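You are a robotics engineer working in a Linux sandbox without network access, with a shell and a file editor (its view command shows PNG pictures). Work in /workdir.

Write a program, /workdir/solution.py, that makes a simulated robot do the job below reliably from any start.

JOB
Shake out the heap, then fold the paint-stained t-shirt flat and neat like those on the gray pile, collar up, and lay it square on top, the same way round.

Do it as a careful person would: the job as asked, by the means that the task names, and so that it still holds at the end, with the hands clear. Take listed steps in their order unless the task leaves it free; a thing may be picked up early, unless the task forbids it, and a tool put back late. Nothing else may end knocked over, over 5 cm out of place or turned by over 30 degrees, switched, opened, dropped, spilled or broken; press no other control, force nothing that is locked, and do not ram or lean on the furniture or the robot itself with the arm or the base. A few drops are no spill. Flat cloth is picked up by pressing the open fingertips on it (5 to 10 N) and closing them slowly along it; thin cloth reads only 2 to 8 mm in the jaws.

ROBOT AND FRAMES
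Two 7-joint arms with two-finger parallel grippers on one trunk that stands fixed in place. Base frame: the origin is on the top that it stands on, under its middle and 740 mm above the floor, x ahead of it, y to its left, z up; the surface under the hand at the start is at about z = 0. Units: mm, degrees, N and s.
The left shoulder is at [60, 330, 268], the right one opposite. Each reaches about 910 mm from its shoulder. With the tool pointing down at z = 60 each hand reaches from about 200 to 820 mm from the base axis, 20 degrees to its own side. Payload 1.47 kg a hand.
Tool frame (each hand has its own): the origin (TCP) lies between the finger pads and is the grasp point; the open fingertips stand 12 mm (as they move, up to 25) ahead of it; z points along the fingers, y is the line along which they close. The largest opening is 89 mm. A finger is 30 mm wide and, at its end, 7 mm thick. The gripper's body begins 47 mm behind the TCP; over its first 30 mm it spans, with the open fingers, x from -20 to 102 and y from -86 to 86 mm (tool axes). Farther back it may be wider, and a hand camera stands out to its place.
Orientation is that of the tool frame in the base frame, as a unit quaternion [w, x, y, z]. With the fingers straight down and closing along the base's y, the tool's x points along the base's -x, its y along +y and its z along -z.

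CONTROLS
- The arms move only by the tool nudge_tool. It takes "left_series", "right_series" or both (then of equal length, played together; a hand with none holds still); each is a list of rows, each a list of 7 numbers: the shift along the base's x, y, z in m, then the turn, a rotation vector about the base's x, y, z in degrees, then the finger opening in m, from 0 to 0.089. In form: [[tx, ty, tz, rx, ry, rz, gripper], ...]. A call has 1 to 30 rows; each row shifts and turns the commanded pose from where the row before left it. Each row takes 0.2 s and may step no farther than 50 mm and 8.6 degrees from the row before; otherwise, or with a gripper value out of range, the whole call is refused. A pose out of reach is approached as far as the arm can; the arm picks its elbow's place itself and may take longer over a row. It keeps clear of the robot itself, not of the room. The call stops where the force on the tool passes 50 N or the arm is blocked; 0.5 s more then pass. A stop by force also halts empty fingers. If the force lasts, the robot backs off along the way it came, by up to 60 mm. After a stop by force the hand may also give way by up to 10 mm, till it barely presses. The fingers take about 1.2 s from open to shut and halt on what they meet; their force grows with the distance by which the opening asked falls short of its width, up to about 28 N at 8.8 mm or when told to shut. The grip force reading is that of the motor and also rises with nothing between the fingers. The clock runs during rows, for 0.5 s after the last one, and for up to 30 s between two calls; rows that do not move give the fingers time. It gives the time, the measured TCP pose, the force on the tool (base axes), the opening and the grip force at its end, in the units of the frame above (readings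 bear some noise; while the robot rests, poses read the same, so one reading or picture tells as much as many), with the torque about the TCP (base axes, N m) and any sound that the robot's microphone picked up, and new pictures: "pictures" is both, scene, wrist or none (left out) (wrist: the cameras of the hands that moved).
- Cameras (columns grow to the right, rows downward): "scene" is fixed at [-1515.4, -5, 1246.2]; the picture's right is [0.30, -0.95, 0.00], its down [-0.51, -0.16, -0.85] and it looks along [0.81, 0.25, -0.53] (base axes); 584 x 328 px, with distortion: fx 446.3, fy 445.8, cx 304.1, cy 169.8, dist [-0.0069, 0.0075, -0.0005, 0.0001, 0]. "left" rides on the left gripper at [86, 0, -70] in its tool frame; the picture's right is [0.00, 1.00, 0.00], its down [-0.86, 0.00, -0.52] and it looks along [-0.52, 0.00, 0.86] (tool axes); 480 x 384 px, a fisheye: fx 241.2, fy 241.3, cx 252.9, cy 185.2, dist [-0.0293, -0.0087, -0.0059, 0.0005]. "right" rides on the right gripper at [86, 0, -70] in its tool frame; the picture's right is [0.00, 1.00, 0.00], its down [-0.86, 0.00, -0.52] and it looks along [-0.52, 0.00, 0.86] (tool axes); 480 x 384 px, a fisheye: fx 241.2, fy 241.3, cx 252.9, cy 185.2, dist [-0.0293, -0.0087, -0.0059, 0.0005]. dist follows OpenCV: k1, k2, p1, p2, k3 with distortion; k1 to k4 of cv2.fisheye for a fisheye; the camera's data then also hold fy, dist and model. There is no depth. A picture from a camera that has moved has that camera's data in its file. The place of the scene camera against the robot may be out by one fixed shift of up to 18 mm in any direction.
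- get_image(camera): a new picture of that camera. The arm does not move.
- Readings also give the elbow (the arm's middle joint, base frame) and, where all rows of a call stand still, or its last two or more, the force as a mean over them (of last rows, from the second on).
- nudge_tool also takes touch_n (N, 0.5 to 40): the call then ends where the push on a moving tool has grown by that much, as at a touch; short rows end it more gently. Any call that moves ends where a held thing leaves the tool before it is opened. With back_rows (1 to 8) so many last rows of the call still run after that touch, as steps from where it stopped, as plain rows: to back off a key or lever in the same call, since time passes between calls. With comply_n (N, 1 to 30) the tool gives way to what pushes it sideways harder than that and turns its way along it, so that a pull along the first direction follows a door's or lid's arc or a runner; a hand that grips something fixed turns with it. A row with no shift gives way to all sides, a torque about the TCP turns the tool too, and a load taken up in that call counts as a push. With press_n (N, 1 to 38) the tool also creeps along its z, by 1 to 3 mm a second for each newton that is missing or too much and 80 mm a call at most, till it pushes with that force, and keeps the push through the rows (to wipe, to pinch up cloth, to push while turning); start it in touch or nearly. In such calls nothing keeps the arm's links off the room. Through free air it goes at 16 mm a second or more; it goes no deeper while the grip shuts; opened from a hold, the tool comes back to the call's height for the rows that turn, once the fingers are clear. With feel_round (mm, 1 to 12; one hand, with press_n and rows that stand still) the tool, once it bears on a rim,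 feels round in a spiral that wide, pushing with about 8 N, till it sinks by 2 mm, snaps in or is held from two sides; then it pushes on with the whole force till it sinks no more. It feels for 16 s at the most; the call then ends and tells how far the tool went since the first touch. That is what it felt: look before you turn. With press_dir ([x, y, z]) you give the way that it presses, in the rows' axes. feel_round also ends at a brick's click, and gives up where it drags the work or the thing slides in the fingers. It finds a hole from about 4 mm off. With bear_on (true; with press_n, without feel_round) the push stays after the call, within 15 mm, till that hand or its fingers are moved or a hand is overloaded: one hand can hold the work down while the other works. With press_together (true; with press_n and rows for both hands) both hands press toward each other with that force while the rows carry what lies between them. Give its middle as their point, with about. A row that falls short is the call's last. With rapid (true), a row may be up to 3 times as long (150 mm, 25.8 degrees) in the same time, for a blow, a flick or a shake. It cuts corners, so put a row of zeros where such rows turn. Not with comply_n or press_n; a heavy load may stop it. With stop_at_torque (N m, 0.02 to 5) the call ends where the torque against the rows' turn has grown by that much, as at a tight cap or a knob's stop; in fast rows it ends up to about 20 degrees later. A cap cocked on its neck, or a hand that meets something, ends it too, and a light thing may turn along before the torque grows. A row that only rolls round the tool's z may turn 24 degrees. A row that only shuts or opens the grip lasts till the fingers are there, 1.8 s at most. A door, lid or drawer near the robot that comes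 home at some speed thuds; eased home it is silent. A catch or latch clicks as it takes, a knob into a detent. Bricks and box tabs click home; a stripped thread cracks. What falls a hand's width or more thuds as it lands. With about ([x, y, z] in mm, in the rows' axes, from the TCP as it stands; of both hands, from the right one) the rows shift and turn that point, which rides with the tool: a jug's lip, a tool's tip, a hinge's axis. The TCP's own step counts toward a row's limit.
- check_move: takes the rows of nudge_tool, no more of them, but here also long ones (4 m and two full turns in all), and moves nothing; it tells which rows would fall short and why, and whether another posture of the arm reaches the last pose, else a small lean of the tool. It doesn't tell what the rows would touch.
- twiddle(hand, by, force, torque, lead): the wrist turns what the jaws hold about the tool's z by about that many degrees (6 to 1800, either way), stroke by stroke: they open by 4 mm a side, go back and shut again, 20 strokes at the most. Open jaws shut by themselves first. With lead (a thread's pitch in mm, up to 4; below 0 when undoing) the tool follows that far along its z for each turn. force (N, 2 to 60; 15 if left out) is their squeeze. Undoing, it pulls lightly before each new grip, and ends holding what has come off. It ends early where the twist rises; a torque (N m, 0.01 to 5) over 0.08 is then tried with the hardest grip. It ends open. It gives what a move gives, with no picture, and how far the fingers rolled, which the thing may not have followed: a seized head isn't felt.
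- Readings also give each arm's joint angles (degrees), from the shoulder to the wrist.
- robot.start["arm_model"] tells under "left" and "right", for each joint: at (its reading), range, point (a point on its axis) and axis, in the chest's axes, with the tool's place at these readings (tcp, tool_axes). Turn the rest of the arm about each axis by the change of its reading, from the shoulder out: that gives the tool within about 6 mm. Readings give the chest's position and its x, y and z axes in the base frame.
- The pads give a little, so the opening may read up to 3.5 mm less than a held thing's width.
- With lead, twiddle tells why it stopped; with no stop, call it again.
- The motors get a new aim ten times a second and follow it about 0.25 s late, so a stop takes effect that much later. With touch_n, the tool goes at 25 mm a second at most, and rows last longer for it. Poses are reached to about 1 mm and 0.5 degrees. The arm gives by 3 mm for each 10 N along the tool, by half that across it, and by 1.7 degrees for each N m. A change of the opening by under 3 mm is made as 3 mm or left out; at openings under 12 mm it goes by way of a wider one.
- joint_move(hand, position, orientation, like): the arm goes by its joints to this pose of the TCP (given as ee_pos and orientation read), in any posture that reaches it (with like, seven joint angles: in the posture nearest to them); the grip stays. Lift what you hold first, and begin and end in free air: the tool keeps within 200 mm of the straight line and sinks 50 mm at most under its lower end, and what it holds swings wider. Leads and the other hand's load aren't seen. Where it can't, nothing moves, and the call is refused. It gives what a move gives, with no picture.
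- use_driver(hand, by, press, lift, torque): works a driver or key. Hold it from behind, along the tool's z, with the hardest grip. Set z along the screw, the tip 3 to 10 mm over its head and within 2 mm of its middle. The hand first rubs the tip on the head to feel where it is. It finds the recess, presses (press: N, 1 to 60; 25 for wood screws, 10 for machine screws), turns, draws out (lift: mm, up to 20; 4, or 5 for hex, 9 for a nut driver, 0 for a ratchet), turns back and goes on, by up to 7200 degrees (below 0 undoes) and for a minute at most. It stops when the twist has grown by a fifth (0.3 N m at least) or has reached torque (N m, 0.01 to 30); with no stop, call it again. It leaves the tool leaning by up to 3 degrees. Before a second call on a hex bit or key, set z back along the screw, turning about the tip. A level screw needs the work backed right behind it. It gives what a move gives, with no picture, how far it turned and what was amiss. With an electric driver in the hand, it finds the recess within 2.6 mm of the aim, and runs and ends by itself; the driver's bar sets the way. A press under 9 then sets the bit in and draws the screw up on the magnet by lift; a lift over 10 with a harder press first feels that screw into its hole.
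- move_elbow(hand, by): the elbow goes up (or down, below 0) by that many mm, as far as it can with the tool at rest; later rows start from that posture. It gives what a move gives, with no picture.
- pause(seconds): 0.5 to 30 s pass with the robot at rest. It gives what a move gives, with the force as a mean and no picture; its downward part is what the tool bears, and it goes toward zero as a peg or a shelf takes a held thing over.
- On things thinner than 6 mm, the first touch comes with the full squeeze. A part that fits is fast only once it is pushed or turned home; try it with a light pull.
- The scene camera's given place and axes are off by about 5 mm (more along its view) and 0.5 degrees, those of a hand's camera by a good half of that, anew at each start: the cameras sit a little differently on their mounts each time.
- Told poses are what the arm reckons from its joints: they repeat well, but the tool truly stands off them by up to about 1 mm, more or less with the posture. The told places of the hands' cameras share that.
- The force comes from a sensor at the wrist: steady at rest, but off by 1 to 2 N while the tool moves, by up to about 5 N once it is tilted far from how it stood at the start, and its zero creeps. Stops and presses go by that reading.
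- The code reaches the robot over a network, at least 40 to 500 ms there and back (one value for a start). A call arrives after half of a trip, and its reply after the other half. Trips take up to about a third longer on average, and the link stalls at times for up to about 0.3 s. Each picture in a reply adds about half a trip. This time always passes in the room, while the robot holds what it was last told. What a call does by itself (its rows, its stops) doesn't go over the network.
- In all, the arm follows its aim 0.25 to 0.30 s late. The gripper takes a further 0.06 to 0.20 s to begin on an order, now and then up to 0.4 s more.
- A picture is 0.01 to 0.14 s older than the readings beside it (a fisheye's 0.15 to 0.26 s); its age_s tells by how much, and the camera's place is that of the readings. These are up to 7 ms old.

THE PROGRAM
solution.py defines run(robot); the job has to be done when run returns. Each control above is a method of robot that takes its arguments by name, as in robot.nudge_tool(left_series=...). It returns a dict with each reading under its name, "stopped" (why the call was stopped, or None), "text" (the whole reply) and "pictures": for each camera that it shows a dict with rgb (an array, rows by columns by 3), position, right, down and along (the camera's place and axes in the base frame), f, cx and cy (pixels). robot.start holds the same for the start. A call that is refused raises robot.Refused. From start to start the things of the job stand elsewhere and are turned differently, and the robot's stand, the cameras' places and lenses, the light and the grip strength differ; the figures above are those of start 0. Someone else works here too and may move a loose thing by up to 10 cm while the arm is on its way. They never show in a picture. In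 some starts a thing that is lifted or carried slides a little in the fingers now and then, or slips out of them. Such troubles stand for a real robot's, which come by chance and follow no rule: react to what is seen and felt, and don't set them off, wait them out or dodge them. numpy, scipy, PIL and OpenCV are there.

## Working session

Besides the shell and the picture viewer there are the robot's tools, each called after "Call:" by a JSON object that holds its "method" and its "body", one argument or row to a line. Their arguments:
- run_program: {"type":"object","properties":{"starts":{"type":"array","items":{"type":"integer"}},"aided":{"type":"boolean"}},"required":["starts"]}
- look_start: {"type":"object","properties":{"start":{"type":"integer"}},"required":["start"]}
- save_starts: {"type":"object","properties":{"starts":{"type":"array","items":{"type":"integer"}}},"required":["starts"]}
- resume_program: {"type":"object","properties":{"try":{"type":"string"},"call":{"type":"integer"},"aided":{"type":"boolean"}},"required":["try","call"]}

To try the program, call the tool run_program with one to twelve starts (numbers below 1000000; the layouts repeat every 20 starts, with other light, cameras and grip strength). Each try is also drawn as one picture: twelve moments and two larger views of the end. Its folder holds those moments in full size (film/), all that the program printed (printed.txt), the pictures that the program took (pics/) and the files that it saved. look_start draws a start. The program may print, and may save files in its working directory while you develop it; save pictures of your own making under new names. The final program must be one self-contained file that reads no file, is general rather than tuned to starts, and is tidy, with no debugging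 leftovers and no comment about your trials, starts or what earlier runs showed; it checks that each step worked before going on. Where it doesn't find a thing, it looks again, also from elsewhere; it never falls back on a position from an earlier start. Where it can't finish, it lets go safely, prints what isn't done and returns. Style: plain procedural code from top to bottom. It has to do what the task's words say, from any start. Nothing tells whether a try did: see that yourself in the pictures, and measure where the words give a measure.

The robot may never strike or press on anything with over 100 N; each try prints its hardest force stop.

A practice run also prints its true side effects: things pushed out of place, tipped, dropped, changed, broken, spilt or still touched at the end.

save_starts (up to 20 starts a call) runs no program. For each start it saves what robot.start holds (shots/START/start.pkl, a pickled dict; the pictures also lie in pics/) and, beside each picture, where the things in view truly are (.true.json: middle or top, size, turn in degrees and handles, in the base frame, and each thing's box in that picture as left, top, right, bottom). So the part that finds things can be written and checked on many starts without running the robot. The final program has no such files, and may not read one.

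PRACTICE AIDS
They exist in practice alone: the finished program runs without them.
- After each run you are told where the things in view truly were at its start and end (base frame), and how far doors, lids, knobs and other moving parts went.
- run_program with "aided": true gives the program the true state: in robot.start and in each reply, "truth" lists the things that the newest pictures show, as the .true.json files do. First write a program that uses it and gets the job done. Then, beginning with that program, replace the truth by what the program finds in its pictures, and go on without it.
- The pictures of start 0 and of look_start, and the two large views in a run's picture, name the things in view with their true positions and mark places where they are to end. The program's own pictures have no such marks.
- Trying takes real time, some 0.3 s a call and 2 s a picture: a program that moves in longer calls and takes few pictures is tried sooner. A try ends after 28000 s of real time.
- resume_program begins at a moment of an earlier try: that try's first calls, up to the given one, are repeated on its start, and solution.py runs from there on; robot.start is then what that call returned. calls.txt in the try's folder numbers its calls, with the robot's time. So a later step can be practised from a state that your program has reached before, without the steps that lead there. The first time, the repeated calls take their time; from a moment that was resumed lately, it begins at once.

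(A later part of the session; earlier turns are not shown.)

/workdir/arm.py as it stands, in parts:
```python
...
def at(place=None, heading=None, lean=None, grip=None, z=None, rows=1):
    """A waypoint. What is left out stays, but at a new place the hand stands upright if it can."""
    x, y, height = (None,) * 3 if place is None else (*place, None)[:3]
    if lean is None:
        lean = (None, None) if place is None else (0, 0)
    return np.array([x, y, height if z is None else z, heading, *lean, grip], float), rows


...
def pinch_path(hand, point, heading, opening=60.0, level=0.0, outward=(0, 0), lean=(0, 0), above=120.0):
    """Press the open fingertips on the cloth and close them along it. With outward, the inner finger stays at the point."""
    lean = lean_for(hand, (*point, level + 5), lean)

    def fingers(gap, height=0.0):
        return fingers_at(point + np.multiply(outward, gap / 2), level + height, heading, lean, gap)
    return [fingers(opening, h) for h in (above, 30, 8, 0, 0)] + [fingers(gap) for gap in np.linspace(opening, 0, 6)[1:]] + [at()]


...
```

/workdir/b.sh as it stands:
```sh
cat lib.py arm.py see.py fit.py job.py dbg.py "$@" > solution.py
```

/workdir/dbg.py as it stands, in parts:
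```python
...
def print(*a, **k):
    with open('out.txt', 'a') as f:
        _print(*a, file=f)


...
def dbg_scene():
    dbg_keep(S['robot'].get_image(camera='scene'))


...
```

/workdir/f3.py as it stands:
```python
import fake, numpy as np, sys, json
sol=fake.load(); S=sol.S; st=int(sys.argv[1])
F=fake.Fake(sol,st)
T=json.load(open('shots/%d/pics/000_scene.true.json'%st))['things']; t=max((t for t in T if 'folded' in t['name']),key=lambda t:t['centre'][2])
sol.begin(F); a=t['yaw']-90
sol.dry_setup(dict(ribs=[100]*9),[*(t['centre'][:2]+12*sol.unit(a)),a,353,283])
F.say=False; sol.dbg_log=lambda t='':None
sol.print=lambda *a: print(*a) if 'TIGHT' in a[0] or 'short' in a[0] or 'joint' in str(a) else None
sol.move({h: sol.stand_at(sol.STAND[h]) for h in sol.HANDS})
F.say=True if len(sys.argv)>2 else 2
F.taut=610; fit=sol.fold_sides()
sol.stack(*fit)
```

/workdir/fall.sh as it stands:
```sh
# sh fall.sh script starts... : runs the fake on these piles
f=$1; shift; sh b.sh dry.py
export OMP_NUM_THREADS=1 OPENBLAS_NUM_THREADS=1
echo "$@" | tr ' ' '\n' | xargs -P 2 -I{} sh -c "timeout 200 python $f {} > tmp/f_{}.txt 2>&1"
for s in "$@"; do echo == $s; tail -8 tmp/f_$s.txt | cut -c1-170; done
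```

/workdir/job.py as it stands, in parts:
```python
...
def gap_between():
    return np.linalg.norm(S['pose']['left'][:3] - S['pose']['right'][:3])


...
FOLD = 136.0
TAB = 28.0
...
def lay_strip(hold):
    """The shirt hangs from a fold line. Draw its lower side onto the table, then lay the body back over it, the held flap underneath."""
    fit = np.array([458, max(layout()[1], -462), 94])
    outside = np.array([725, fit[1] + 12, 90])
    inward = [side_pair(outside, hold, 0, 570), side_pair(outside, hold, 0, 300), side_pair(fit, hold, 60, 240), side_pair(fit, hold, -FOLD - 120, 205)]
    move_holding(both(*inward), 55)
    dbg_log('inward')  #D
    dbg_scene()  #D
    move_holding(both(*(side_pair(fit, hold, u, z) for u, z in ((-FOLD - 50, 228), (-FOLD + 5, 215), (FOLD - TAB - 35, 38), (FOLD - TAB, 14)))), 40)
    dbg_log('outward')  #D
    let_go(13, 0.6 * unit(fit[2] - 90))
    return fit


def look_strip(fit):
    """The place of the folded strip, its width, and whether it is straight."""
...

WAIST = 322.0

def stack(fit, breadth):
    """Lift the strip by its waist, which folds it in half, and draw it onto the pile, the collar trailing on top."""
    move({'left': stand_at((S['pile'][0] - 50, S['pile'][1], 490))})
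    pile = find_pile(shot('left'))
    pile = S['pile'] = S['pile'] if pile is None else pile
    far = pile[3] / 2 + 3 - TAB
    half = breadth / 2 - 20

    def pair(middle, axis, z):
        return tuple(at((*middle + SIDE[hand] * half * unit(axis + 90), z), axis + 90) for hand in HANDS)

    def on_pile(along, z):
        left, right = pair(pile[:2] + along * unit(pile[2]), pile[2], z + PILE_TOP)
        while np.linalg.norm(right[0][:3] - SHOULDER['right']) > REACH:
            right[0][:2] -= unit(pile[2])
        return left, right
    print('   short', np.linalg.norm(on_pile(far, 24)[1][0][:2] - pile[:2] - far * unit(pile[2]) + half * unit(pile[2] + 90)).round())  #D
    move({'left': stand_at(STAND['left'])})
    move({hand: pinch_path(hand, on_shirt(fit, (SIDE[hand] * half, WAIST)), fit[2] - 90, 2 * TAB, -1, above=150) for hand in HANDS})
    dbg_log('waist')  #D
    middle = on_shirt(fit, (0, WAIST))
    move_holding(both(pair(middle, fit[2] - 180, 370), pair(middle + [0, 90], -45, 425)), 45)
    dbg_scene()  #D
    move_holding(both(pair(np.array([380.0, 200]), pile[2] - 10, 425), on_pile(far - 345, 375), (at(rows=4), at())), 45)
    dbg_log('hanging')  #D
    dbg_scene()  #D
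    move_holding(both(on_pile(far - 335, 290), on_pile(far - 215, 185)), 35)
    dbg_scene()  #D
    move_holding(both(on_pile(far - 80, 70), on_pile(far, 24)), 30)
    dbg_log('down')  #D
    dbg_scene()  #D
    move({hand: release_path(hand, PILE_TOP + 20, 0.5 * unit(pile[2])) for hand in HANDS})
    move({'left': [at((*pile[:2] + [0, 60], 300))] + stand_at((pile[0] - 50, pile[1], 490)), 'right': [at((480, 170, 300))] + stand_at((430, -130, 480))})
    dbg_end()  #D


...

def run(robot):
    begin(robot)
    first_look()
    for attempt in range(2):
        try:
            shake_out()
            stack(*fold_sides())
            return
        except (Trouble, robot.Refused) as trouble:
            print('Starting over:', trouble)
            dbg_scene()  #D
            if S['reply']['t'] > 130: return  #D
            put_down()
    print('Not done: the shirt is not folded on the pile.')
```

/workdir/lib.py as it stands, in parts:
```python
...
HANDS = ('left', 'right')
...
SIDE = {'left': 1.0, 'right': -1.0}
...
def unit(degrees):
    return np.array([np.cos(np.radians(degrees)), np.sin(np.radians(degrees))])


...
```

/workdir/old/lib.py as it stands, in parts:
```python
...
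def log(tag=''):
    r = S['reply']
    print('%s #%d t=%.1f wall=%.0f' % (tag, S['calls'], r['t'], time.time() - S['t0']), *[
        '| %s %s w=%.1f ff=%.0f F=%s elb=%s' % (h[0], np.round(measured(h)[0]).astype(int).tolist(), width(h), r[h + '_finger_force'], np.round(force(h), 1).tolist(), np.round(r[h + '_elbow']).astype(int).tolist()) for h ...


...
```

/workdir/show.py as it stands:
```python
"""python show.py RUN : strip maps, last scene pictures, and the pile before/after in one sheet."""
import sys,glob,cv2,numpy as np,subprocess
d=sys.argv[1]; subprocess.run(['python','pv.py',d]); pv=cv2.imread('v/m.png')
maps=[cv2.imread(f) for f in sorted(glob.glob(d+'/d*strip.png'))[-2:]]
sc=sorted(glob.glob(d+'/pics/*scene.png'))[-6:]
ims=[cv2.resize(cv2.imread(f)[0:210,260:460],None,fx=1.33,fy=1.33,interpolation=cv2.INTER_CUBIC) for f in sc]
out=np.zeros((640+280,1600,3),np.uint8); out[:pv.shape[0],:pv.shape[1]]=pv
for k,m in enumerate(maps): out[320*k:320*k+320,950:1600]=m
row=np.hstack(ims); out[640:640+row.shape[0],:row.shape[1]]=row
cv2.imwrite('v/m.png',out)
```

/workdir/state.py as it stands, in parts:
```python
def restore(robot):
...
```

View /workdir/v/m.png

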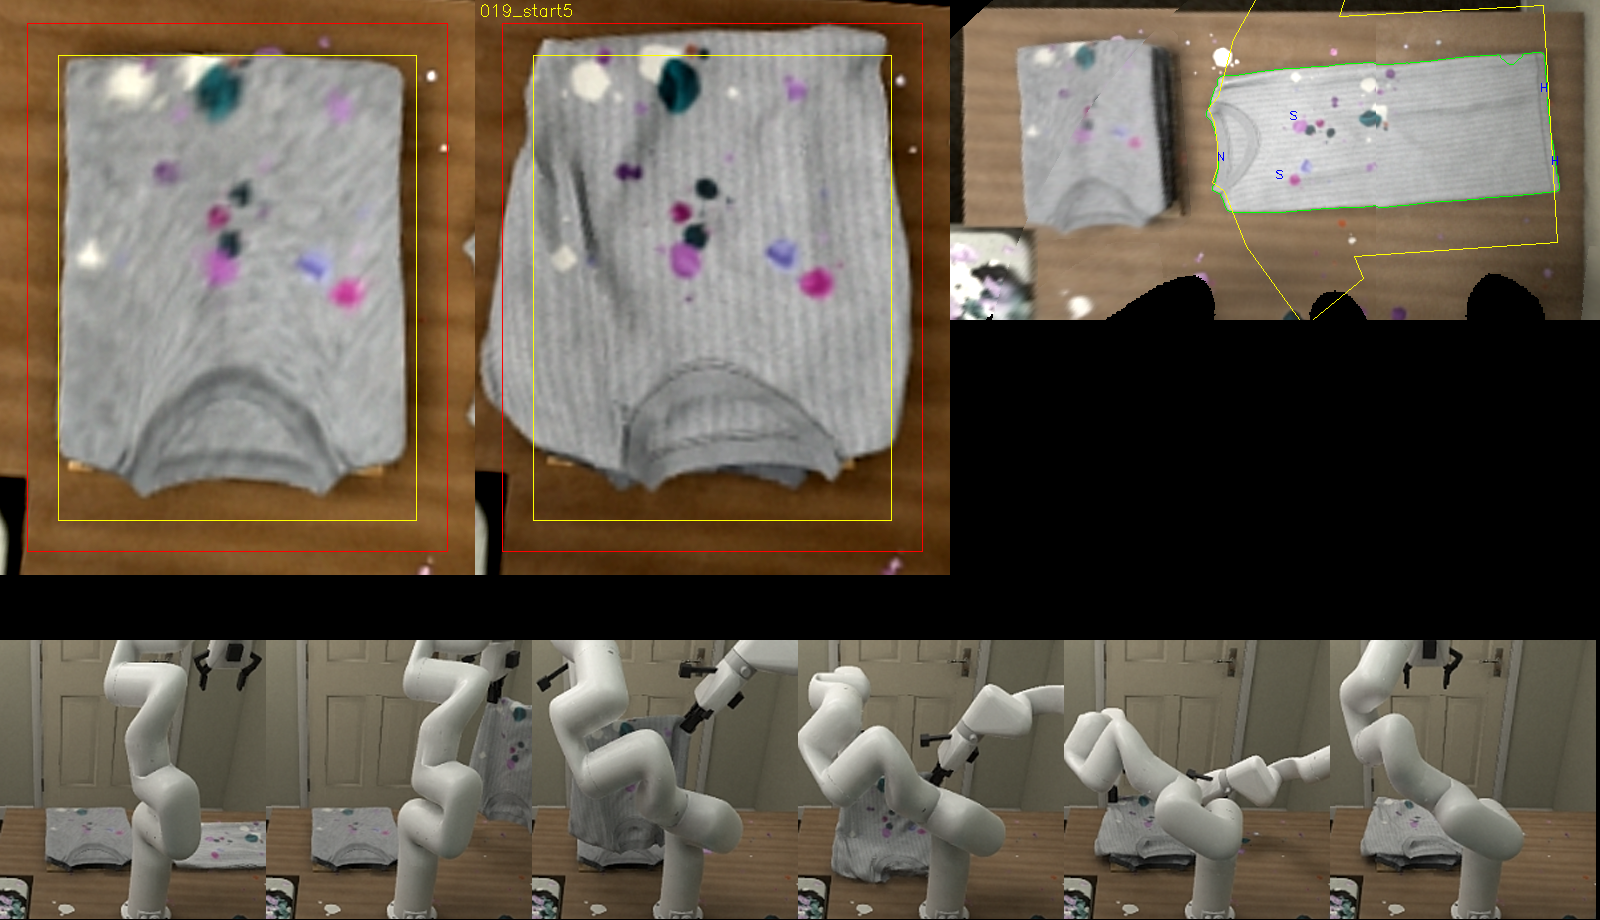

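```bash
cd /workdir && tail -32 runs/019_start5/calls.txt | cut -c1-150; which gcc cc clang g++ tcc; python -c "import numba" 
```

```text
106 219.3 s joint_move
107 225.7 s nudge_tool
108 228.9 s nudge_tool
109 229.7 s nudge_tool
110 230.5 s nudge_tool
111 231.3 s nudge_tool
112 232.1 s nudge_tool
113 233.8 s nudge_tool
114 233.8 s get_image
115 238.3 s nudge_tool
116 238.4 s get_image
117 241.7 s nudge_tool
118 245.4 s nudge_tool
119 245.5 s get_image
120 245.6 s get_image
121 245.7 s get_image
122 248.4 s nudge_tool
123 248.4 s get_image
124 251.1 s nudge_tool
125 261.2 s nudge_tool
126 265.4 s nudge_tool
127 265.5 s get_image
128 270.5 s nudge_tool
129 270.6 s get_image
130 273.6 s nudge_tool
131 273.7 s get_image
132 277.1 s nudge_tool
133 277.2 s get_image
134 279.4 s nudge_tool
135 282.4 s nudge_tool
136 282.5 s get_image
137 282.6 s get_imagewhich: no gcc in (/usr/local/sbin:/usr/local/bin:/usr/sbin:/usr/bin:/sbin:/bin)
which: no cc in (/usr/local/sbin:/usr/local/bin:/usr/sbin:/usr/bin:/sbin:/bin)
which: no clang in (/usr/local/sbin:/usr/local/bin:/usr/sbin:/usr/bin:/sbin:/bin)
which: no g++ in (/usr/local/sbin:/usr/local/bin:/usr/sbin:/usr/bin:/sbin:/bin)
which: no tcc in (/usr/local/sbin:/usr/local/bin:/usr/sbin:/usr/bin:/sbin:/bin)
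Traceback (most recent call last):
  File "<string>", line 1, in <module>
    import numba
ModuleNotFoundError: No module named 'numba'
```

View /workdir/runs/019_start5/film.png

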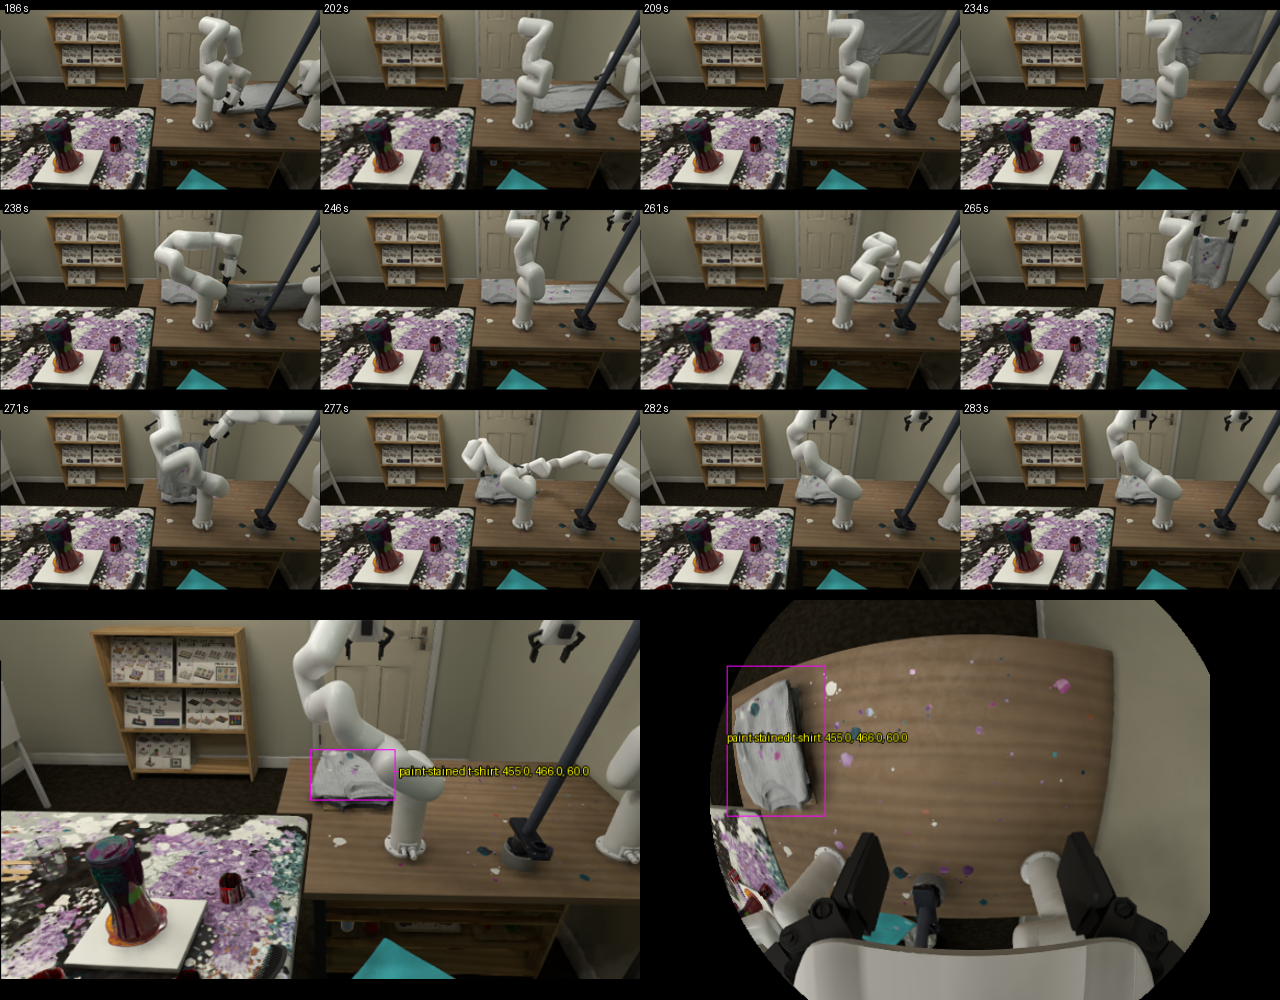

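```bash
cd /workdir && python - <<'E'
s=open('job.py').read()
s=s.replace("WAIST = 322.0","WAIST = 338.0\nGRIP = 75.0")
s=s.replace("    far = pile[3] / 2 + 3 - TAB\n    half = breadth / 2 - 20\n","    far, half = pile[3] / 2 - 45, GRIP\n")
s=s.replace("on_pile(far - 345, 375)","on_pile(far - 310, 360)").replace("on_pile(far - 335, 290), on_pile(far - 215, 185)","on_pile(far - 290, 290), on_pile(far - 185, 185)").replace("on_pile(far - 80, 70)","on_pile(far - 70, 70)")
s=s.replace("-FOLD - 120, 205","-FOLD - 120, 197").replace("(-FOLD - 50, 228), (-FOLD + 5, 215)","(-FOLD - 50, 220), (-FOLD + 5, 207)")
open('job.py','w').write(s)
open('r3.py','w').write('''

def run(robot):
    restore(robot)
    try:
        fit, breadth, _ = look_strip(lay_strip([0, 21 + gap_between(), 21, -180, 0]))
        stack(fit, breadth)
    except (Trouble, robot.Refused) as trouble:
        print('Trouble:', trouble)
        dbg_scene()
''')
E
sh fall.sh f3.py 2 3 5 8 10 11 | grep -v swivel; sh b.sh state.py r3.py; python - <<'E'
import json
for l in open('/workdir/runs/019_start5/log.jsonl'):
    e=json.loads(l)
    if e['call'] in (22,23,24): print(e['call'],e['t'],e['pose'],e.get('left_joint angles'),e.get('right_joint angles'))
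E
```

```text
== 2
t=24.1 rows=16 l [428, 130, 492] miss=0 v=11 r [428, -270, 492] miss=0 v=14 (5, 5) arms=215 wall=4 mast=120 base=92 cramp=235 j7=81   <<<<
   short 0.0
t=56.0 rows=17 l [508, -106, 24] miss=0 v=11 r [359, -116, 24] miss=0 v=12 (5, 6) arms=-0 wall=44 mast=224 base=176 cramp=292 j7=129   <<<<
t=59.3 rows=13 l [482, 33, 450] miss=0 v=9 r [380, -74, 450] miss=0 v=10 (4, 6) arms=-17 wall=61 mast=228 base=177 cramp=295 j7=94   <<<<
t=63.0 rows=15 l [239, 388, 433] miss=0 v=7 r [254, 232, 431] miss=0 v=4 (4, 6) arms=-8 wall=83 mast=199 base=150 cramp=436 j7=66   <<<<
== 3
   short 47.0
t=60.5 rows=17 l [508, -83, 24] miss=0 v=10 r [359, -94, 24] miss=0 v=12 (4, 6) arms=-0 wall=34 mast=230 base=190 cramp=305 j7=130   <<<<
t=63.8 rows=13 l [483, 56, 450] miss=0 v=7 r [380, -52, 450] miss=0 v=9 (4, 6) arms=-26 wall=59 mast=233 base=191 cramp=308 j7=97   <<<<
t=67.7 rows=16 l [231, 466, 433] miss=0 v=8 r [277, 311, 429] miss=0 v=7 (4, 6) arms=-9 wall=91 mast=201 base=172 cramp=444 j7=56   <<<<
== 5
   short 15.0
t=57.3 rows=16 l [508, -74, 24] miss=0 v=12 r [359, -84, 24] miss=0 v=13 (5, 6) arms=-0 wall=55 mast=220 base=196 cramp=312 j7=128   <<<<
t=60.6 rows=13 l [484, 66, 450] miss=0 v=9 r [380, -42, 450] miss=0 v=12 (4, 6) arms=-14 wall=77 mast=225 base=197 cramp=314 j7=100   <<<<
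t=64.7 rows=17 l [254, 524, 433] miss=0 v=6 r [259, 359, 427] miss=0 v=6 (4, 6) arms=0 wall=97 mast=197 base=149 cramp=463 j7=70   <<<<
== 8
   short 0.0
t=61.8 rows=16 l [508, -74, 24] miss=0 v=12 r [359, -84, 24] miss=0 v=13 (5, 6) arms=-0 wall=32 mast=244 base=196 cramp=311 j7=125   <<<<
t=65.1 rows=13 l [484, 66, 450] miss=0 v=8 r [380, -42, 450] miss=0 v=9 (4, 6) arms=-14 wall=61 mast=246 base=197 cramp=314 j7=99   <<<<
t=69.4 rows=18 l [269, 610, 433] miss=0 v=6 r [214, 447, 420] miss=0 v=9 (4, 6) arms=4 wall=97 mast=155 base=110 cramp=478 j7=99   <<<<
== 10
   TIGHT left [7. 7.] [402. 201.  -1. -79.   0.   0.   0.] [600. 196. 620. -90.  45. -12.   0.]
   short 112.0
t=62.5 rows=16 l [508, -74, 24] miss=0 v=13 r [359, -84, 24] miss=0 v=13 (5, 6) arms=-0 wall=33 mast=249 base=196 cramp=311 j7=117   <<<<
t=65.8 rows=13 l [484, 66, 450] miss=0 v=7 r [380, -42, 450] miss=0 v=9 (4, 6) arms=-14 wall=61 mast=247 base=197 cramp=314 j7=98   <<<<
t=69.9 rows=17 l [248, 533, 433] miss=0 v=6 r [285, 371, 425] miss=0 v=7 (4, 6) arms=-3 wall=95 mast=199 base=160 cramp=455 j7=73   <<<<
== 11
   short 0.0
t=60.3 rows=16 l [508, -74, 24] miss=0 v=12 r [359, -84, 24] miss=0 v=13 (5, 6) arms=-0 wall=36 mast=244 base=196 cramp=311 j7=125   <<<<
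t=63.6 rows=13 l [484, 66, 450] miss=0 v=8 r [380, -42, 450] miss=0 v=8 (4, 6) arms=-14 wall=64 mast=244 base=197 cramp=314 j7=99   <<<<
t=67.7 rows=17 l [264, 601, 433] miss=0 v=6 r [234, 432, 421] miss=0 v=9 (4, 6) arms=3 wall=98 mast=178 base=131 cramp=475 j7=93   <<<<
22 233.8 {'left': [600.0, 249.0, 620.0, -90.0, 45.0, -5.0, 0.0], 'right': [600.0, -384.0, 620.0, 90.0, 45.0, -1.0999999999999979, 0.0]} [51.9, -11.3, -33.8, 78.1, -14.4, 66.7, -73.7] [2.0, -9.8, -7.8, 79.3, 2.5, 65.4, -96.4]Traceback (most recent call last):
  File "<stdin>", line 4, in <module>
KeyError: 't'
```

```bash
cd /workdir && python - <<'E'
s=open('job.py').read()
s=s.replace("""tuple(at((*middle + SIDE[hand] * half * unit(axis + 90), z), axis + 90) for hand in HANDS)""","""tuple(at((*middle + SIDE[hand] * half * unit(axis + 90), z), axis + 90, SIDE[hand] * 18 * unit(axis - 90)) for hand in HANDS)""")
s=s.replace("""fit[2] - 90, 2 * TAB, -1, above=150) for hand in HANDS})""","""fit[2] - 90, 2 * TAB, -1, lean=SIDE[hand] * 8 * unit(fit[2] + 90), above=150) for hand in HANDS})""")
open('job.py','w').write(s)
E
sh fall.sh f3.py 2 3 5 8 10 11 | grep -v swivel; sh b.sh state.py r3.py
```

```text
== 2
t=24.1 rows=16 l [428, 130, 492] miss=0 v=11 r [428, -270, 492] miss=0 v=14 (5, 5) arms=215 wall=4 mast=120 base=92 cramp=235 j7=81   <<<<
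   short 0.0
== 3
   short 47.0
== 5
   short 15.0
== 8
   short 0.0
== 10
   TIGHT left [7. 7.] [402. 201.  -1. -79.   0.   0.   0.] [600. 196. 620. -90.  45. -12.   0.]
   short 112.0
== 11
   short 0.0
```

Call:
{"method": "resume_program", "body": {
  "try": "019_start5",
  "call": 114,
  "aided": true
}}

```text
start 5: the program ran to its end; ended at 281 s after 23 calls; force stops 0; side effects: none; picture: runs/020_start5/film.png
truly, at the start (base frame, mm): paint-stained t-shirt middle [230.0, 40.0, 40.0], its own corners (two of the hem, then the upper outer ends) [[134.0, 144.0, 2.0], [233.0, 46.0, 1.0], [115.0, 19.0, 2.0], [208.0, 139.0, 1.0]], the middle of its top edge [344.0, -44.0, 2.0], 13% lying open; folded gray t-shirt middle [425.0, 461.0, 38.0], turned 94.0 degrees; folded gray t-shirt middle [427.0, 464.0, 19.0], turned 92.0 degrees; shirt board middle [423.0, 464.0, 5.0], turned 93.0 degrees
truly, at the end (base frame, mm): paint-stained t-shirt middle [427.0, 472.0, 66.0], its own corners (two of the hem, then the upper outer ends) [[318.0, 400.0, 73.0], [319.0, 579.0, 52.0], [306.0, 557.0, 49.0], [367.0, 426.0, 80.0]], the middle of its top edge [265.0, 438.0, 62.0], 27% lying open
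```

```bash
cd /workdir && grep -v "^gap" runs/020_start5/out.txt | cut -c1-420 && python show.py runs/020_start5
```

```text
   truth #0 [[590, -397, 289], [606, -389, 569], [626, 150, 441], [546, 105, 162], [600, 267, 488]] open 0.12 top 637.0 up
inward #1 t=238.3 wall=46 | l [157, 202, 197] w=3.5 ff=28 F=[0.5, -2.8, -0.9] | r [201, -427, 197] w=3.5 ff=28 F=[-0.5, 2.7, -0.3]
   truth #2 [[369, -429, 2], [204, -434, 140], [202, 108, 17], [466, 92, 1], [167, 224, 69]] open 0.43 top 221.0 down
outward #3 t=241.7 wall=70 | l [520, 227, 14] w=3.5 ff=28 F=[0.1, -2.3, 0.1] | r [564, -402, 14] w=3.5 ff=28 F=[-1.0, 2.3, 0.6]
   truth #5 [[399, -429, 2], [527, -408, 9], [353, 119, 11], [493, 93, 1], [389, 238, 2]] open 0.52 top 27.0 up
   strip [ 462. -422.   94.] [-124.0, -127.0, -130.0, -132.0, -131.0, -132.0, -133.0, -135.0, -136.0, -133.0, -132.0, -131.0, -131.0, -142.0, -129.0] [142.0, 124.0, 143.0, 144.0, 143.0, 142.0, 140.0, 139.0, 146.0, 145.0, 144.0, 144.0, 145.0, 142.0, 141.0] [266.0, 251.0, 273.0, 276.0, 274.0, 274.0, 273.0, 274.0, 282.0, 278.0, 276.0, 275.0, 276.0, 284.0, 270.0] [[1.0, 6.0, 9.0, 12.0, 8.0], [677.0, 677.0, 676.0, 685.0, 
   short 20.0
waist #11 t=261.2 wall=163 | l [514, -79, 1] w=4.9 ff=8 F=[0.5, -1.3, 5.7] | r [364, -90, 1] w=7.3 ff=26 F=[0.3, -0.9, 9.5]
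   truth #13 [[407, -39, 105], [523, 76, 84], [451, 86, 139], [423, -10, 203], [369, 22, 125]] open 0.09 top 452.0 up
hanging #14 t=268.6 wall=237 | l [255, 529, 408] w=3.8 ff=7 F=[0.3, -1.6, -0.4] | r [265, 380, 408] w=6.6 ff=24 F=[-0.5, 1.6, 0.0]
   truth #15 [[292, 408, 94], [297, 571, 68], [251, 530, 117], [281, 440, 193], [201, 425, 113]] open 0.09 top 439.0 up
   truth #17 [[301, 399, 50], [299, 570, 50], [269, 537, 49], [316, 418, 71], [205, 437, 10]] open 0.17 top 263.0 up
down #18 t=274.2 wall=313 | l [564, 549, 72] w=4.5 ff=7 F=[-0.9, -2.4, 0.5] | r [554, 398, 72] w=6.6 ff=24 F=[-0.7, 2.6, 2.0]
   truth #19 [[319, 400, 75], [320, 579, 53], [306, 557, 49], [368, 426, 80], [264, 438, 62]] open 0.27 top 102.0 up
done #21 t=280.4 wall=343 | l [389, 466, 490] w=88.9 ff=0 F=[0.8, -0.3, 0.3] | r [430, -130, 480] w=88.5 ff=0 F=[-0.3, 0.4, -0.2]
```

View /workdir/v/m.png

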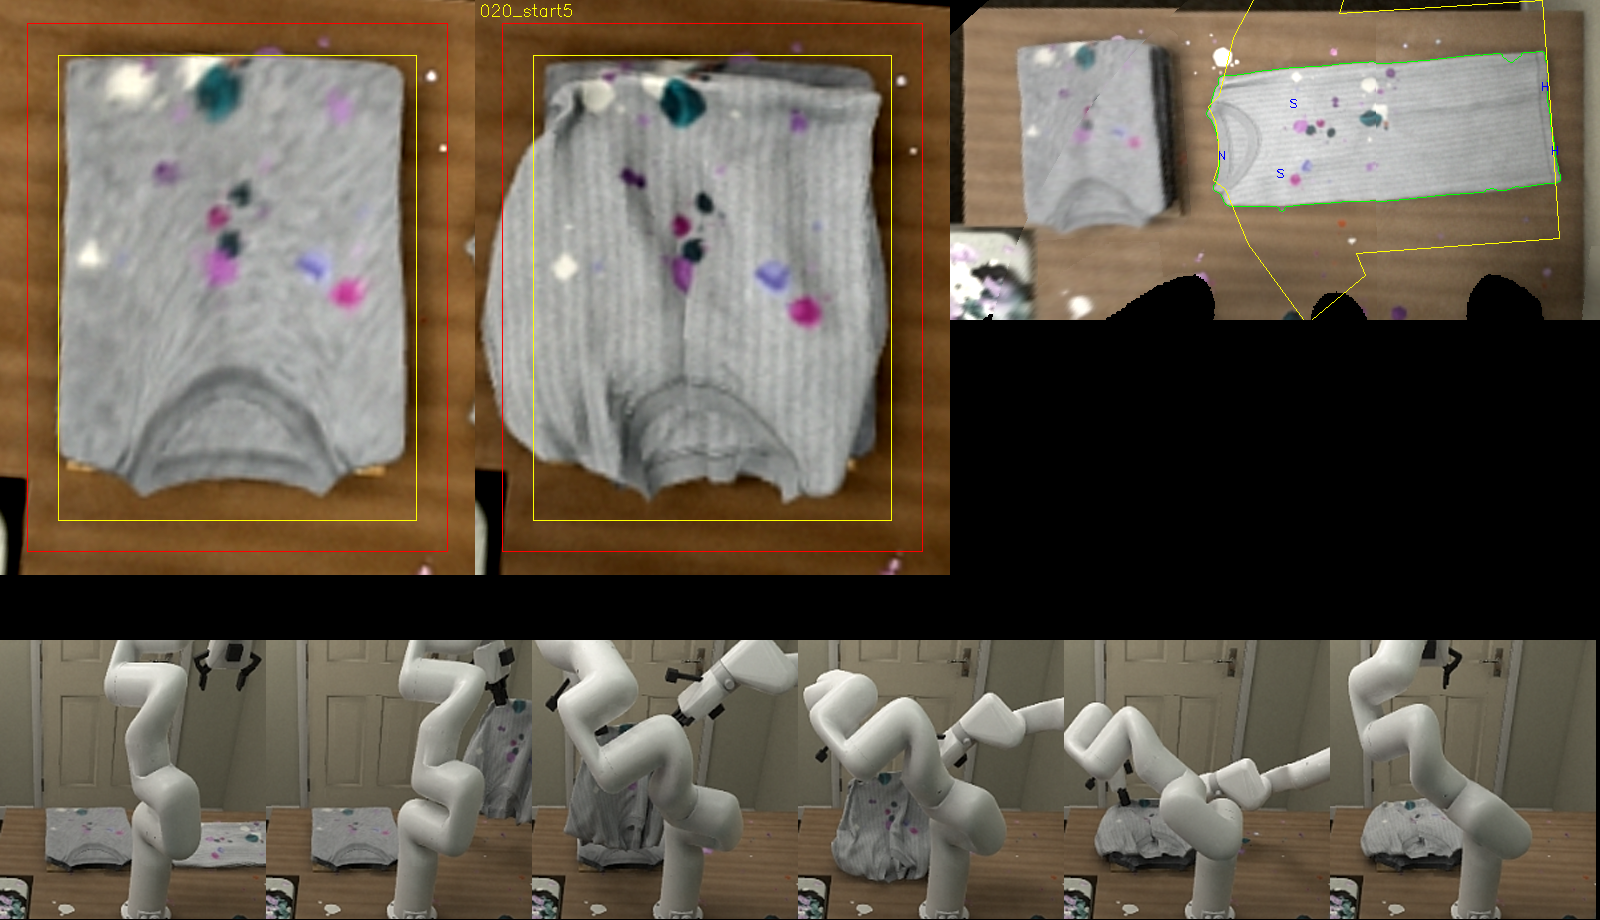

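```bash
cd /workdir && grep -h "^shoulder\|^waist\|^pinched\|^side\|^corner" runs/01[4-9]*/out.txt runs/020*/out.txt | cut -c1-190 | grep -v "^pinched"; python - <<'E'
import json
for r in ('017','019','020'):
    L=[json.loads(l) for l in open('/workdir/runs/%s_start5/log.jsonl'%r)]
    t=[t for e in L for t in e.get('truth',[]) if 'paint' in t['name']][-1]
    print(r,{k:v for k,v in t.items() if k not in('box',)})
E
```

```text
shoulders #159 t=311.9 wall=3814 | l [175, 61, -1] w=21.7 ff=19 F=[-0.1, 1.3, 8.0] | r [388, 144, -1] w=7.3 ff=15 F=[-0.3, 3.2, 11.1]
side #9 t=114.3 wall=156 | l [454, 80, -1] w=3.5 ff=28 F=[0.8, -0.4, 5.5] | r [458, -439, 0] w=4.5 ff=28 F=[0.5, 1.0, 10.6]
side #24 t=145.5 wall=418 | l [412, 217, -1] w=3.8 ff=28 F=[-0.2, -0.4, 7.1] | r [527, -366, -1] w=3.8 ff=9 F=[-0.2, 0.9, 7.1]
side #38 t=171.6 wall=674 | l [413, 241, -1] w=4.5 ff=28 F=[-0.7, 0.1, 8.2] | r [522, -345, -1] w=3.8 ff=28 F=[0.6, -0.3, 6.6]
side #52 t=196.7 wall=881 | l [618, 137, -1] w=3.1 ff=4 F=[1.4, 0.3, 4.4] | r [572, -364, -1] w=3.8 ff=9 F=[0.8, 0.5, 5.4]
shoulders #60 t=212.4 wall=1013 | l [161, 171, 2] w=1.8 ff=5 F=[-1.0, 4.2, 16.8] | r [389, 210, -1] w=3.5 ff=28 F=[-0.2, 2.6, 7.9]
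side #5 t=196.0 wall=31 | l [618, 134, -1] w=3.1 ff=7 F=[1.4, 0.0, 4.3] | r [573, -365, -1] w=4.5 ff=8 F=[1.5, 0.7, 5.9]
shoulders #15 t=215.9 wall=145 | l [292, 187, 0] w=7.3 ff=8 F=[-1.4, 2.6, 15.9] | r [552, 196, 2] w=0.0 ff=22 F=[-0.5, 1.7, 4.3]
shoulders #23 t=233.2 wall=212 | l [290, 185, -1] w=4.9 ff=8 F=[-1.4, 3.9, 17.5] | r [554, 194, 1] w=0.0 ff=22 F=[-0.5, 2.3, 5.8]
shoulders #33 t=252.3 wall=305 | l [292, 188, -2] w=3.8 ff=17 F=[-1.4, 4.1, 20.9] | r [555, 197, 0] w=0.3 ff=0 F=[-1.3, 0.6, 6.3]
side #5 t=196.0 wall=57 | l [618, 134, -1] w=3.1 ff=8 F=[1.5, 0.0, 4.5] | r [573, -365, -1] w=3.8 ff=11 F=[1.5, 0.8, 6.2]
shoulder #10 t=210.2 wall=208 | l [330, 380, 480] w=88.9 ff=0 F=[-0.1, 0.1, 0.0] | r [398, 213, -1] w=4.5 ff=8 F=[-0.2, 2.3, 7.5]
shoulder #16 t=219.9 wall=361 | l [330, 240, 0] w=4.5 ff=27 F=[0.2, 1.3, 12.5] | r [586, 208, 10] w=3.5 ff=6 F=[-0.5, 0.4, 0.8]
side #5 t=196.6 wall=44 | l [618, 134, -1] w=2.8 ff=9 F=[1.4, 0.7, 4.2] | r [573, -365, -1] w=4.5 ff=26 F=[-0.9, 0.8, 7.7]
shoulder #10 t=211.1 wall=150 | l [330, 380, 480] w=88.9 ff=0 F=[0.0, -0.6, -0.1] | r [372, 201, -1] w=3.8 ff=17 F=[-0.5, 2.4, 9.1]
shoulder #16 t=220.1 wall=233 | l [312, 170, 0] w=5.9 ff=9 F=[-1.6, 0.6, 13.5] | r [533, 146, 14] w=3.1 ff=28 F=[-0.3, 0.3, 0.7]
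side #4 t=201.6 wall=82 | l [414, 222, -1] w=3.8 ff=28 F=[-0.9, -0.3, 9.3] | r [517, -379, -1] w=3.8 ff=10 F=[0.3, 0.2, 6.5]
side #16 t=225.7 wall=284 | l [407, 223, -1] w=3.8 ff=28 F=[0.1, -1.6, 7.2] | r [529, -371, -1] w=3.8 ff=28 F=[-0.7, -0.3, 8.1]
waist #34 t=261.2 wall=615 | l [555, -91, -1] w=6.6 ff=10 F=[0.4, 0.0, 6.2] | r [311, -106, -1] w=7.7 ff=19 F=[-0.6, 1.2, 12.1]
waist #11 t=261.2 wall=163 | l [514, -79, 1] w=4.9 ff=8 F=[0.5, -1.3, 5.7] | r [364, -90, 1] w=7.3 ff=26 F=[0.3, -0.9, 9.5]
017 {'name': 'paint-stained t-shirt', 'centre': [445.0, 471.0, 61.0], 'corners': [[269.0, 608.0, 36.0], [263.0, 317.0, 42.0], [594.0, 333.0, 64.0], [571.0, 630.0, 63.0]], 'top_z': 91.0, 'own_corners': [[263.0, 369.0, 58.0], [278.0, 555.0, 50.0], [423.0, 562.0, 57.0], [526.0, 319.0, 68.0]], 'lies_open': 0.29, 'neck': [295.0, 454.0, 64.0]}
019 {'name': 'paint-stained t-shirt', 'centre': [455.0, 466.0, 60.0], 'corners': [[309.0, 635.0, 33.0], [305.0, 308.0, 69.0], [626.0, 340.0, 67.0], [599.0, 604.0, 69.0]], 'top_z': 89.0, 'own_corners': [[337.0, 347.0, 59.0], [327.0, 604.0, 28.0], [323.0, 511.0, 56.0], [378.0, 433.0, 57.0]], 'lies_open': 0.31, 'neck': [278.0, 419.0, 50.0]}
020 {'name': 'paint-stained t-shirt', 'centre': [427.0, 472.0, 66.0], 'corners': [[296.0, 623.0, 34.0], [270.0, 348.0, 72.0], [580.0, 343.0, 71.0], [564.0, 592.0, 65.0]], 'top_z': 103.0, 'own_corners': [[318.0, 400.0, 73.0], [319.0, 579.0, 52.0], [306.0, 557.0, 49.0], [367.0, 426.0, 80.0]], 'lies_open': 0.27, 'neck': [265.0, 438.0, 62.0]}
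```

```bash
cd /workdir && python - <<'E'
s=open('job.py').read()
s=s.replace("GRIP = 75.0","GRIP = 106.0")
s=s.replace(", axis + 90, SIDE[hand] * 18 * unit(axis - 90)) for",", axis + 90) for")
s=s.replace("""fit[2] - 90, 2 * TAB, -1, lean=SIDE[hand] * 8 * unit(fit[2] + 90), above=150) for hand in HANDS})""","""fit[2] - 90, 66, -3.5, above=150) for hand in HANDS})""")
s=s.replace("pile[3] / 2 - 45, GRIP","pile[3] / 2 - 38, GRIP")
open('job.py','w').write(s)
s=open('arm.py').read()
s=s.replace("np.linspace(opening, 0, 6)[1:]","np.linspace(opening, 0, 8)[1:]")
open('arm.py','w').write(s)
E
sh fall.sh f3.py 5 8 | grep -v swivel; sh b.sh state.py r3.py
```

```text
== 5
   short 0.0
== 8
   short 0.0
```

Call:
{"method": "resume_program", "body": {
  "try": "019_start5",
  "call": 114,
  "aided": true
}}

```text
start 5: the program ran to its end; ended at 278 s after 23 calls; force stops 0; side effects: none; picture: runs/021_start5/film.png
truly, at the start (base frame, mm): paint-stained t-shirt middle [230.0, 40.0, 40.0], its own corners (two of the hem, then the upper outer ends) [[134.0, 144.0, 2.0], [233.0, 46.0, 1.0], [115.0, 19.0, 2.0], [208.0, 139.0, 1.0]], the middle of its top edge [344.0, -44.0, 2.0], 13% lying open; folded gray t-shirt middle [425.0, 461.0, 38.0], turned 94.0 degrees; folded gray t-shirt middle [427.0, 464.0, 19.0], turned 92.0 degrees; shirt board middle [423.0, 464.0, 5.0], turned 93.0 degrees
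truly, at the end (base frame, mm): paint-stained t-shirt middle [451.0, 459.0, 65.0], its own corners (two of the hem, then the upper outer ends) [[342.0, 362.0, 69.0], [303.0, 546.0, 50.0], [359.0, 476.0, 71.0], [372.0, 444.0, 72.0]], the middle of its top edge [293.0, 410.0, 50.0], 27% lying open
```

```bash
cd /workdir && grep -v "^gap" runs/021_start5/out.txt | cut -c1-420 && python show.py runs/021_start5
```

```text
   truth #0 [[590, -397, 289], [606, -389, 569], [626, 150, 441], [546, 105, 162], [600, 267, 488]] open 0.12 top 637.0 up
inward #1 t=238.3 wall=74 | l [157, 202, 197] w=3.5 ff=28 F=[0.2, -3.2, -0.8] | r [201, -427, 197] w=3.5 ff=28 F=[-0.5, 2.5, -0.3]
   truth #2 [[369, -429, 2], [204, -434, 140], [202, 108, 16], [466, 92, 1], [166, 224, 68]] open 0.43 top 221.0 down
outward #3 t=241.7 wall=144 | l [520, 227, 14] w=3.5 ff=28 F=[0.1, -2.0, 0.1] | r [564, -402, 14] w=3.5 ff=28 F=[-1.3, 2.3, 0.3]
   truth #5 [[399, -428, 2], [526, -406, 5], [353, 119, 11], [492, 94, 1], [389, 238, 2]] open 0.52 top 28.0 up
   strip [ 462. -421.   94.] [-124.0, -127.0, -130.0, -132.0, -133.0, -132.0, -133.0, -137.0, -136.0, -133.0, -132.0, -131.0, -133.0, -140.0, -129.0] [142.0, 124.0, 143.0, 144.0, 143.0, 140.0, 138.0, 139.0, 146.0, 147.0, 146.0, 144.0, 145.0, 142.0, 141.0] [266.0, 251.0, 273.0, 276.0, 276.0, 272.0, 271.0, 276.0, 282.0, 280.0, 278.0, 275.0, 278.0, 282.0, 270.0] [[0.0, 8.0, 11.0, 14.0, 14.0], [677.0, 677.0, 678.0, 685.0
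   short 0.0
waist #11 t=257.2 wall=289 | l [544, -76, -3] w=6.3 ff=20 F=[1.2, -1.7, 7.9] | r [333, -91, -3] w=6.6 ff=22 F=[-1.0, 1.3, 14.2]
   truth #13 [[372, -62, 107], [511, 73, 109], [442, 7, 186], [423, 1, 205], [388, 9, 120]] open 0.08 top 452.0 up
hanging #14 t=265.7 wall=406 | l [262, 561, 408] w=5.9 ff=18 F=[0.2, -0.7, -0.4] | r [276, 349, 408] w=6.3 ff=21 F=[-0.4, 1.7, -0.5]
   truth #15 [[302, 374, 102], [279, 542, 93], [267, 459, 171], [251, 429, 199], [254, 416, 112]] open 0.08 top 441.0 up
   truth #17 [[310, 370, 49], [289, 553, 50], [327, 473, 66], [320, 435, 62], [262, 417, 50]] open 0.16 top 265.0 down
down #18 t=270.9 wall=477 | l [571, 581, 72] w=5.9 ff=18 F=[-0.4, -1.6, 0.6] | r [585, 369, 72] w=6.3 ff=21 F=[-2.0, 2.2, 1.0]
   truth #19 [[342, 362, 70], [303, 546, 50], [359, 476, 71], [372, 444, 72], [293, 410, 50]] open 0.25 top 105.0 down
done #21 t=277.7 wall=502 | l [390, 466, 490] w=88.9 ff=0 F=[0.3, -0.6, 0.1] | r [430, -130, 480] w=88.9 ff=0 F=[-0.3, 0.4, 0.0]
```

View /workdir/v/m.png

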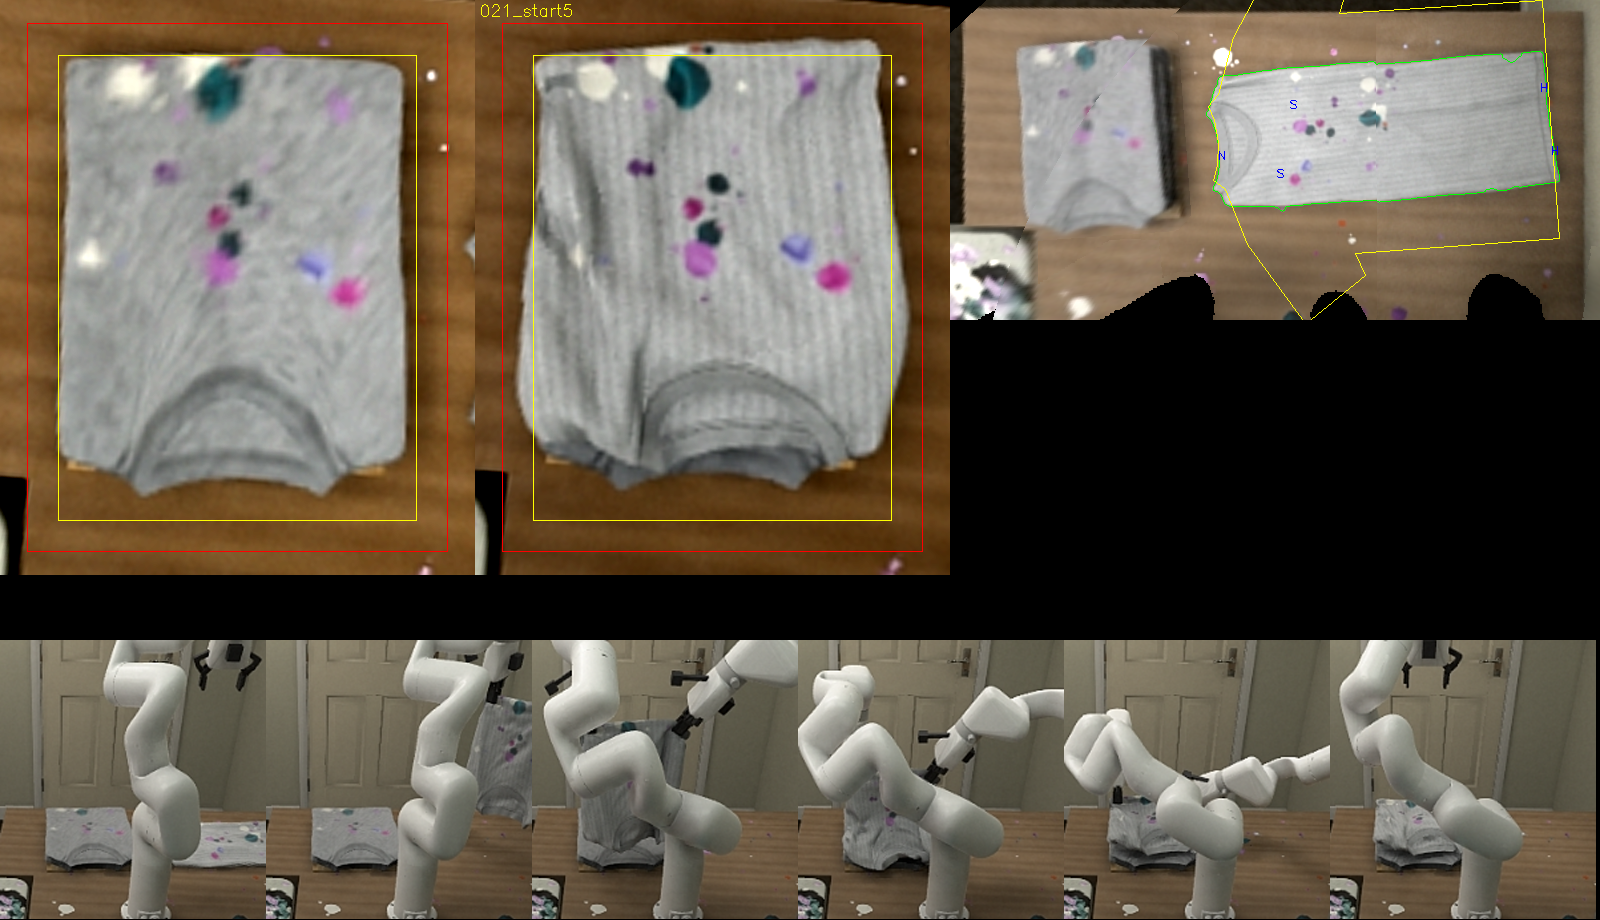

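```bash
cd /workdir && python - <<'E'
import cv2,glob,numpy as np
rows=[]
for r in ('019','020','021'):
    sc=sorted(glob.glob('runs/%s_start5/pics/*scene.png'%r))[-5:]
    ims=[cv2.imread(sc[0])[30:150,380:480],*[cv2.imread(f)[60:180,275:375] for f in sc[1:]]]
    ims=[cv2.resize(i,None,fx=2.8,fy=2.8,interpolation=cv2.INTER_CUBIC) for i in ims]
    rows.append(np.clip(np.hstack(ims).astype(float)*1.6-20,0,255).astype(np.uint8))
cv2.imwrite('v/m.png',np.vstack(rows))
E
```

```text
(no output)
```

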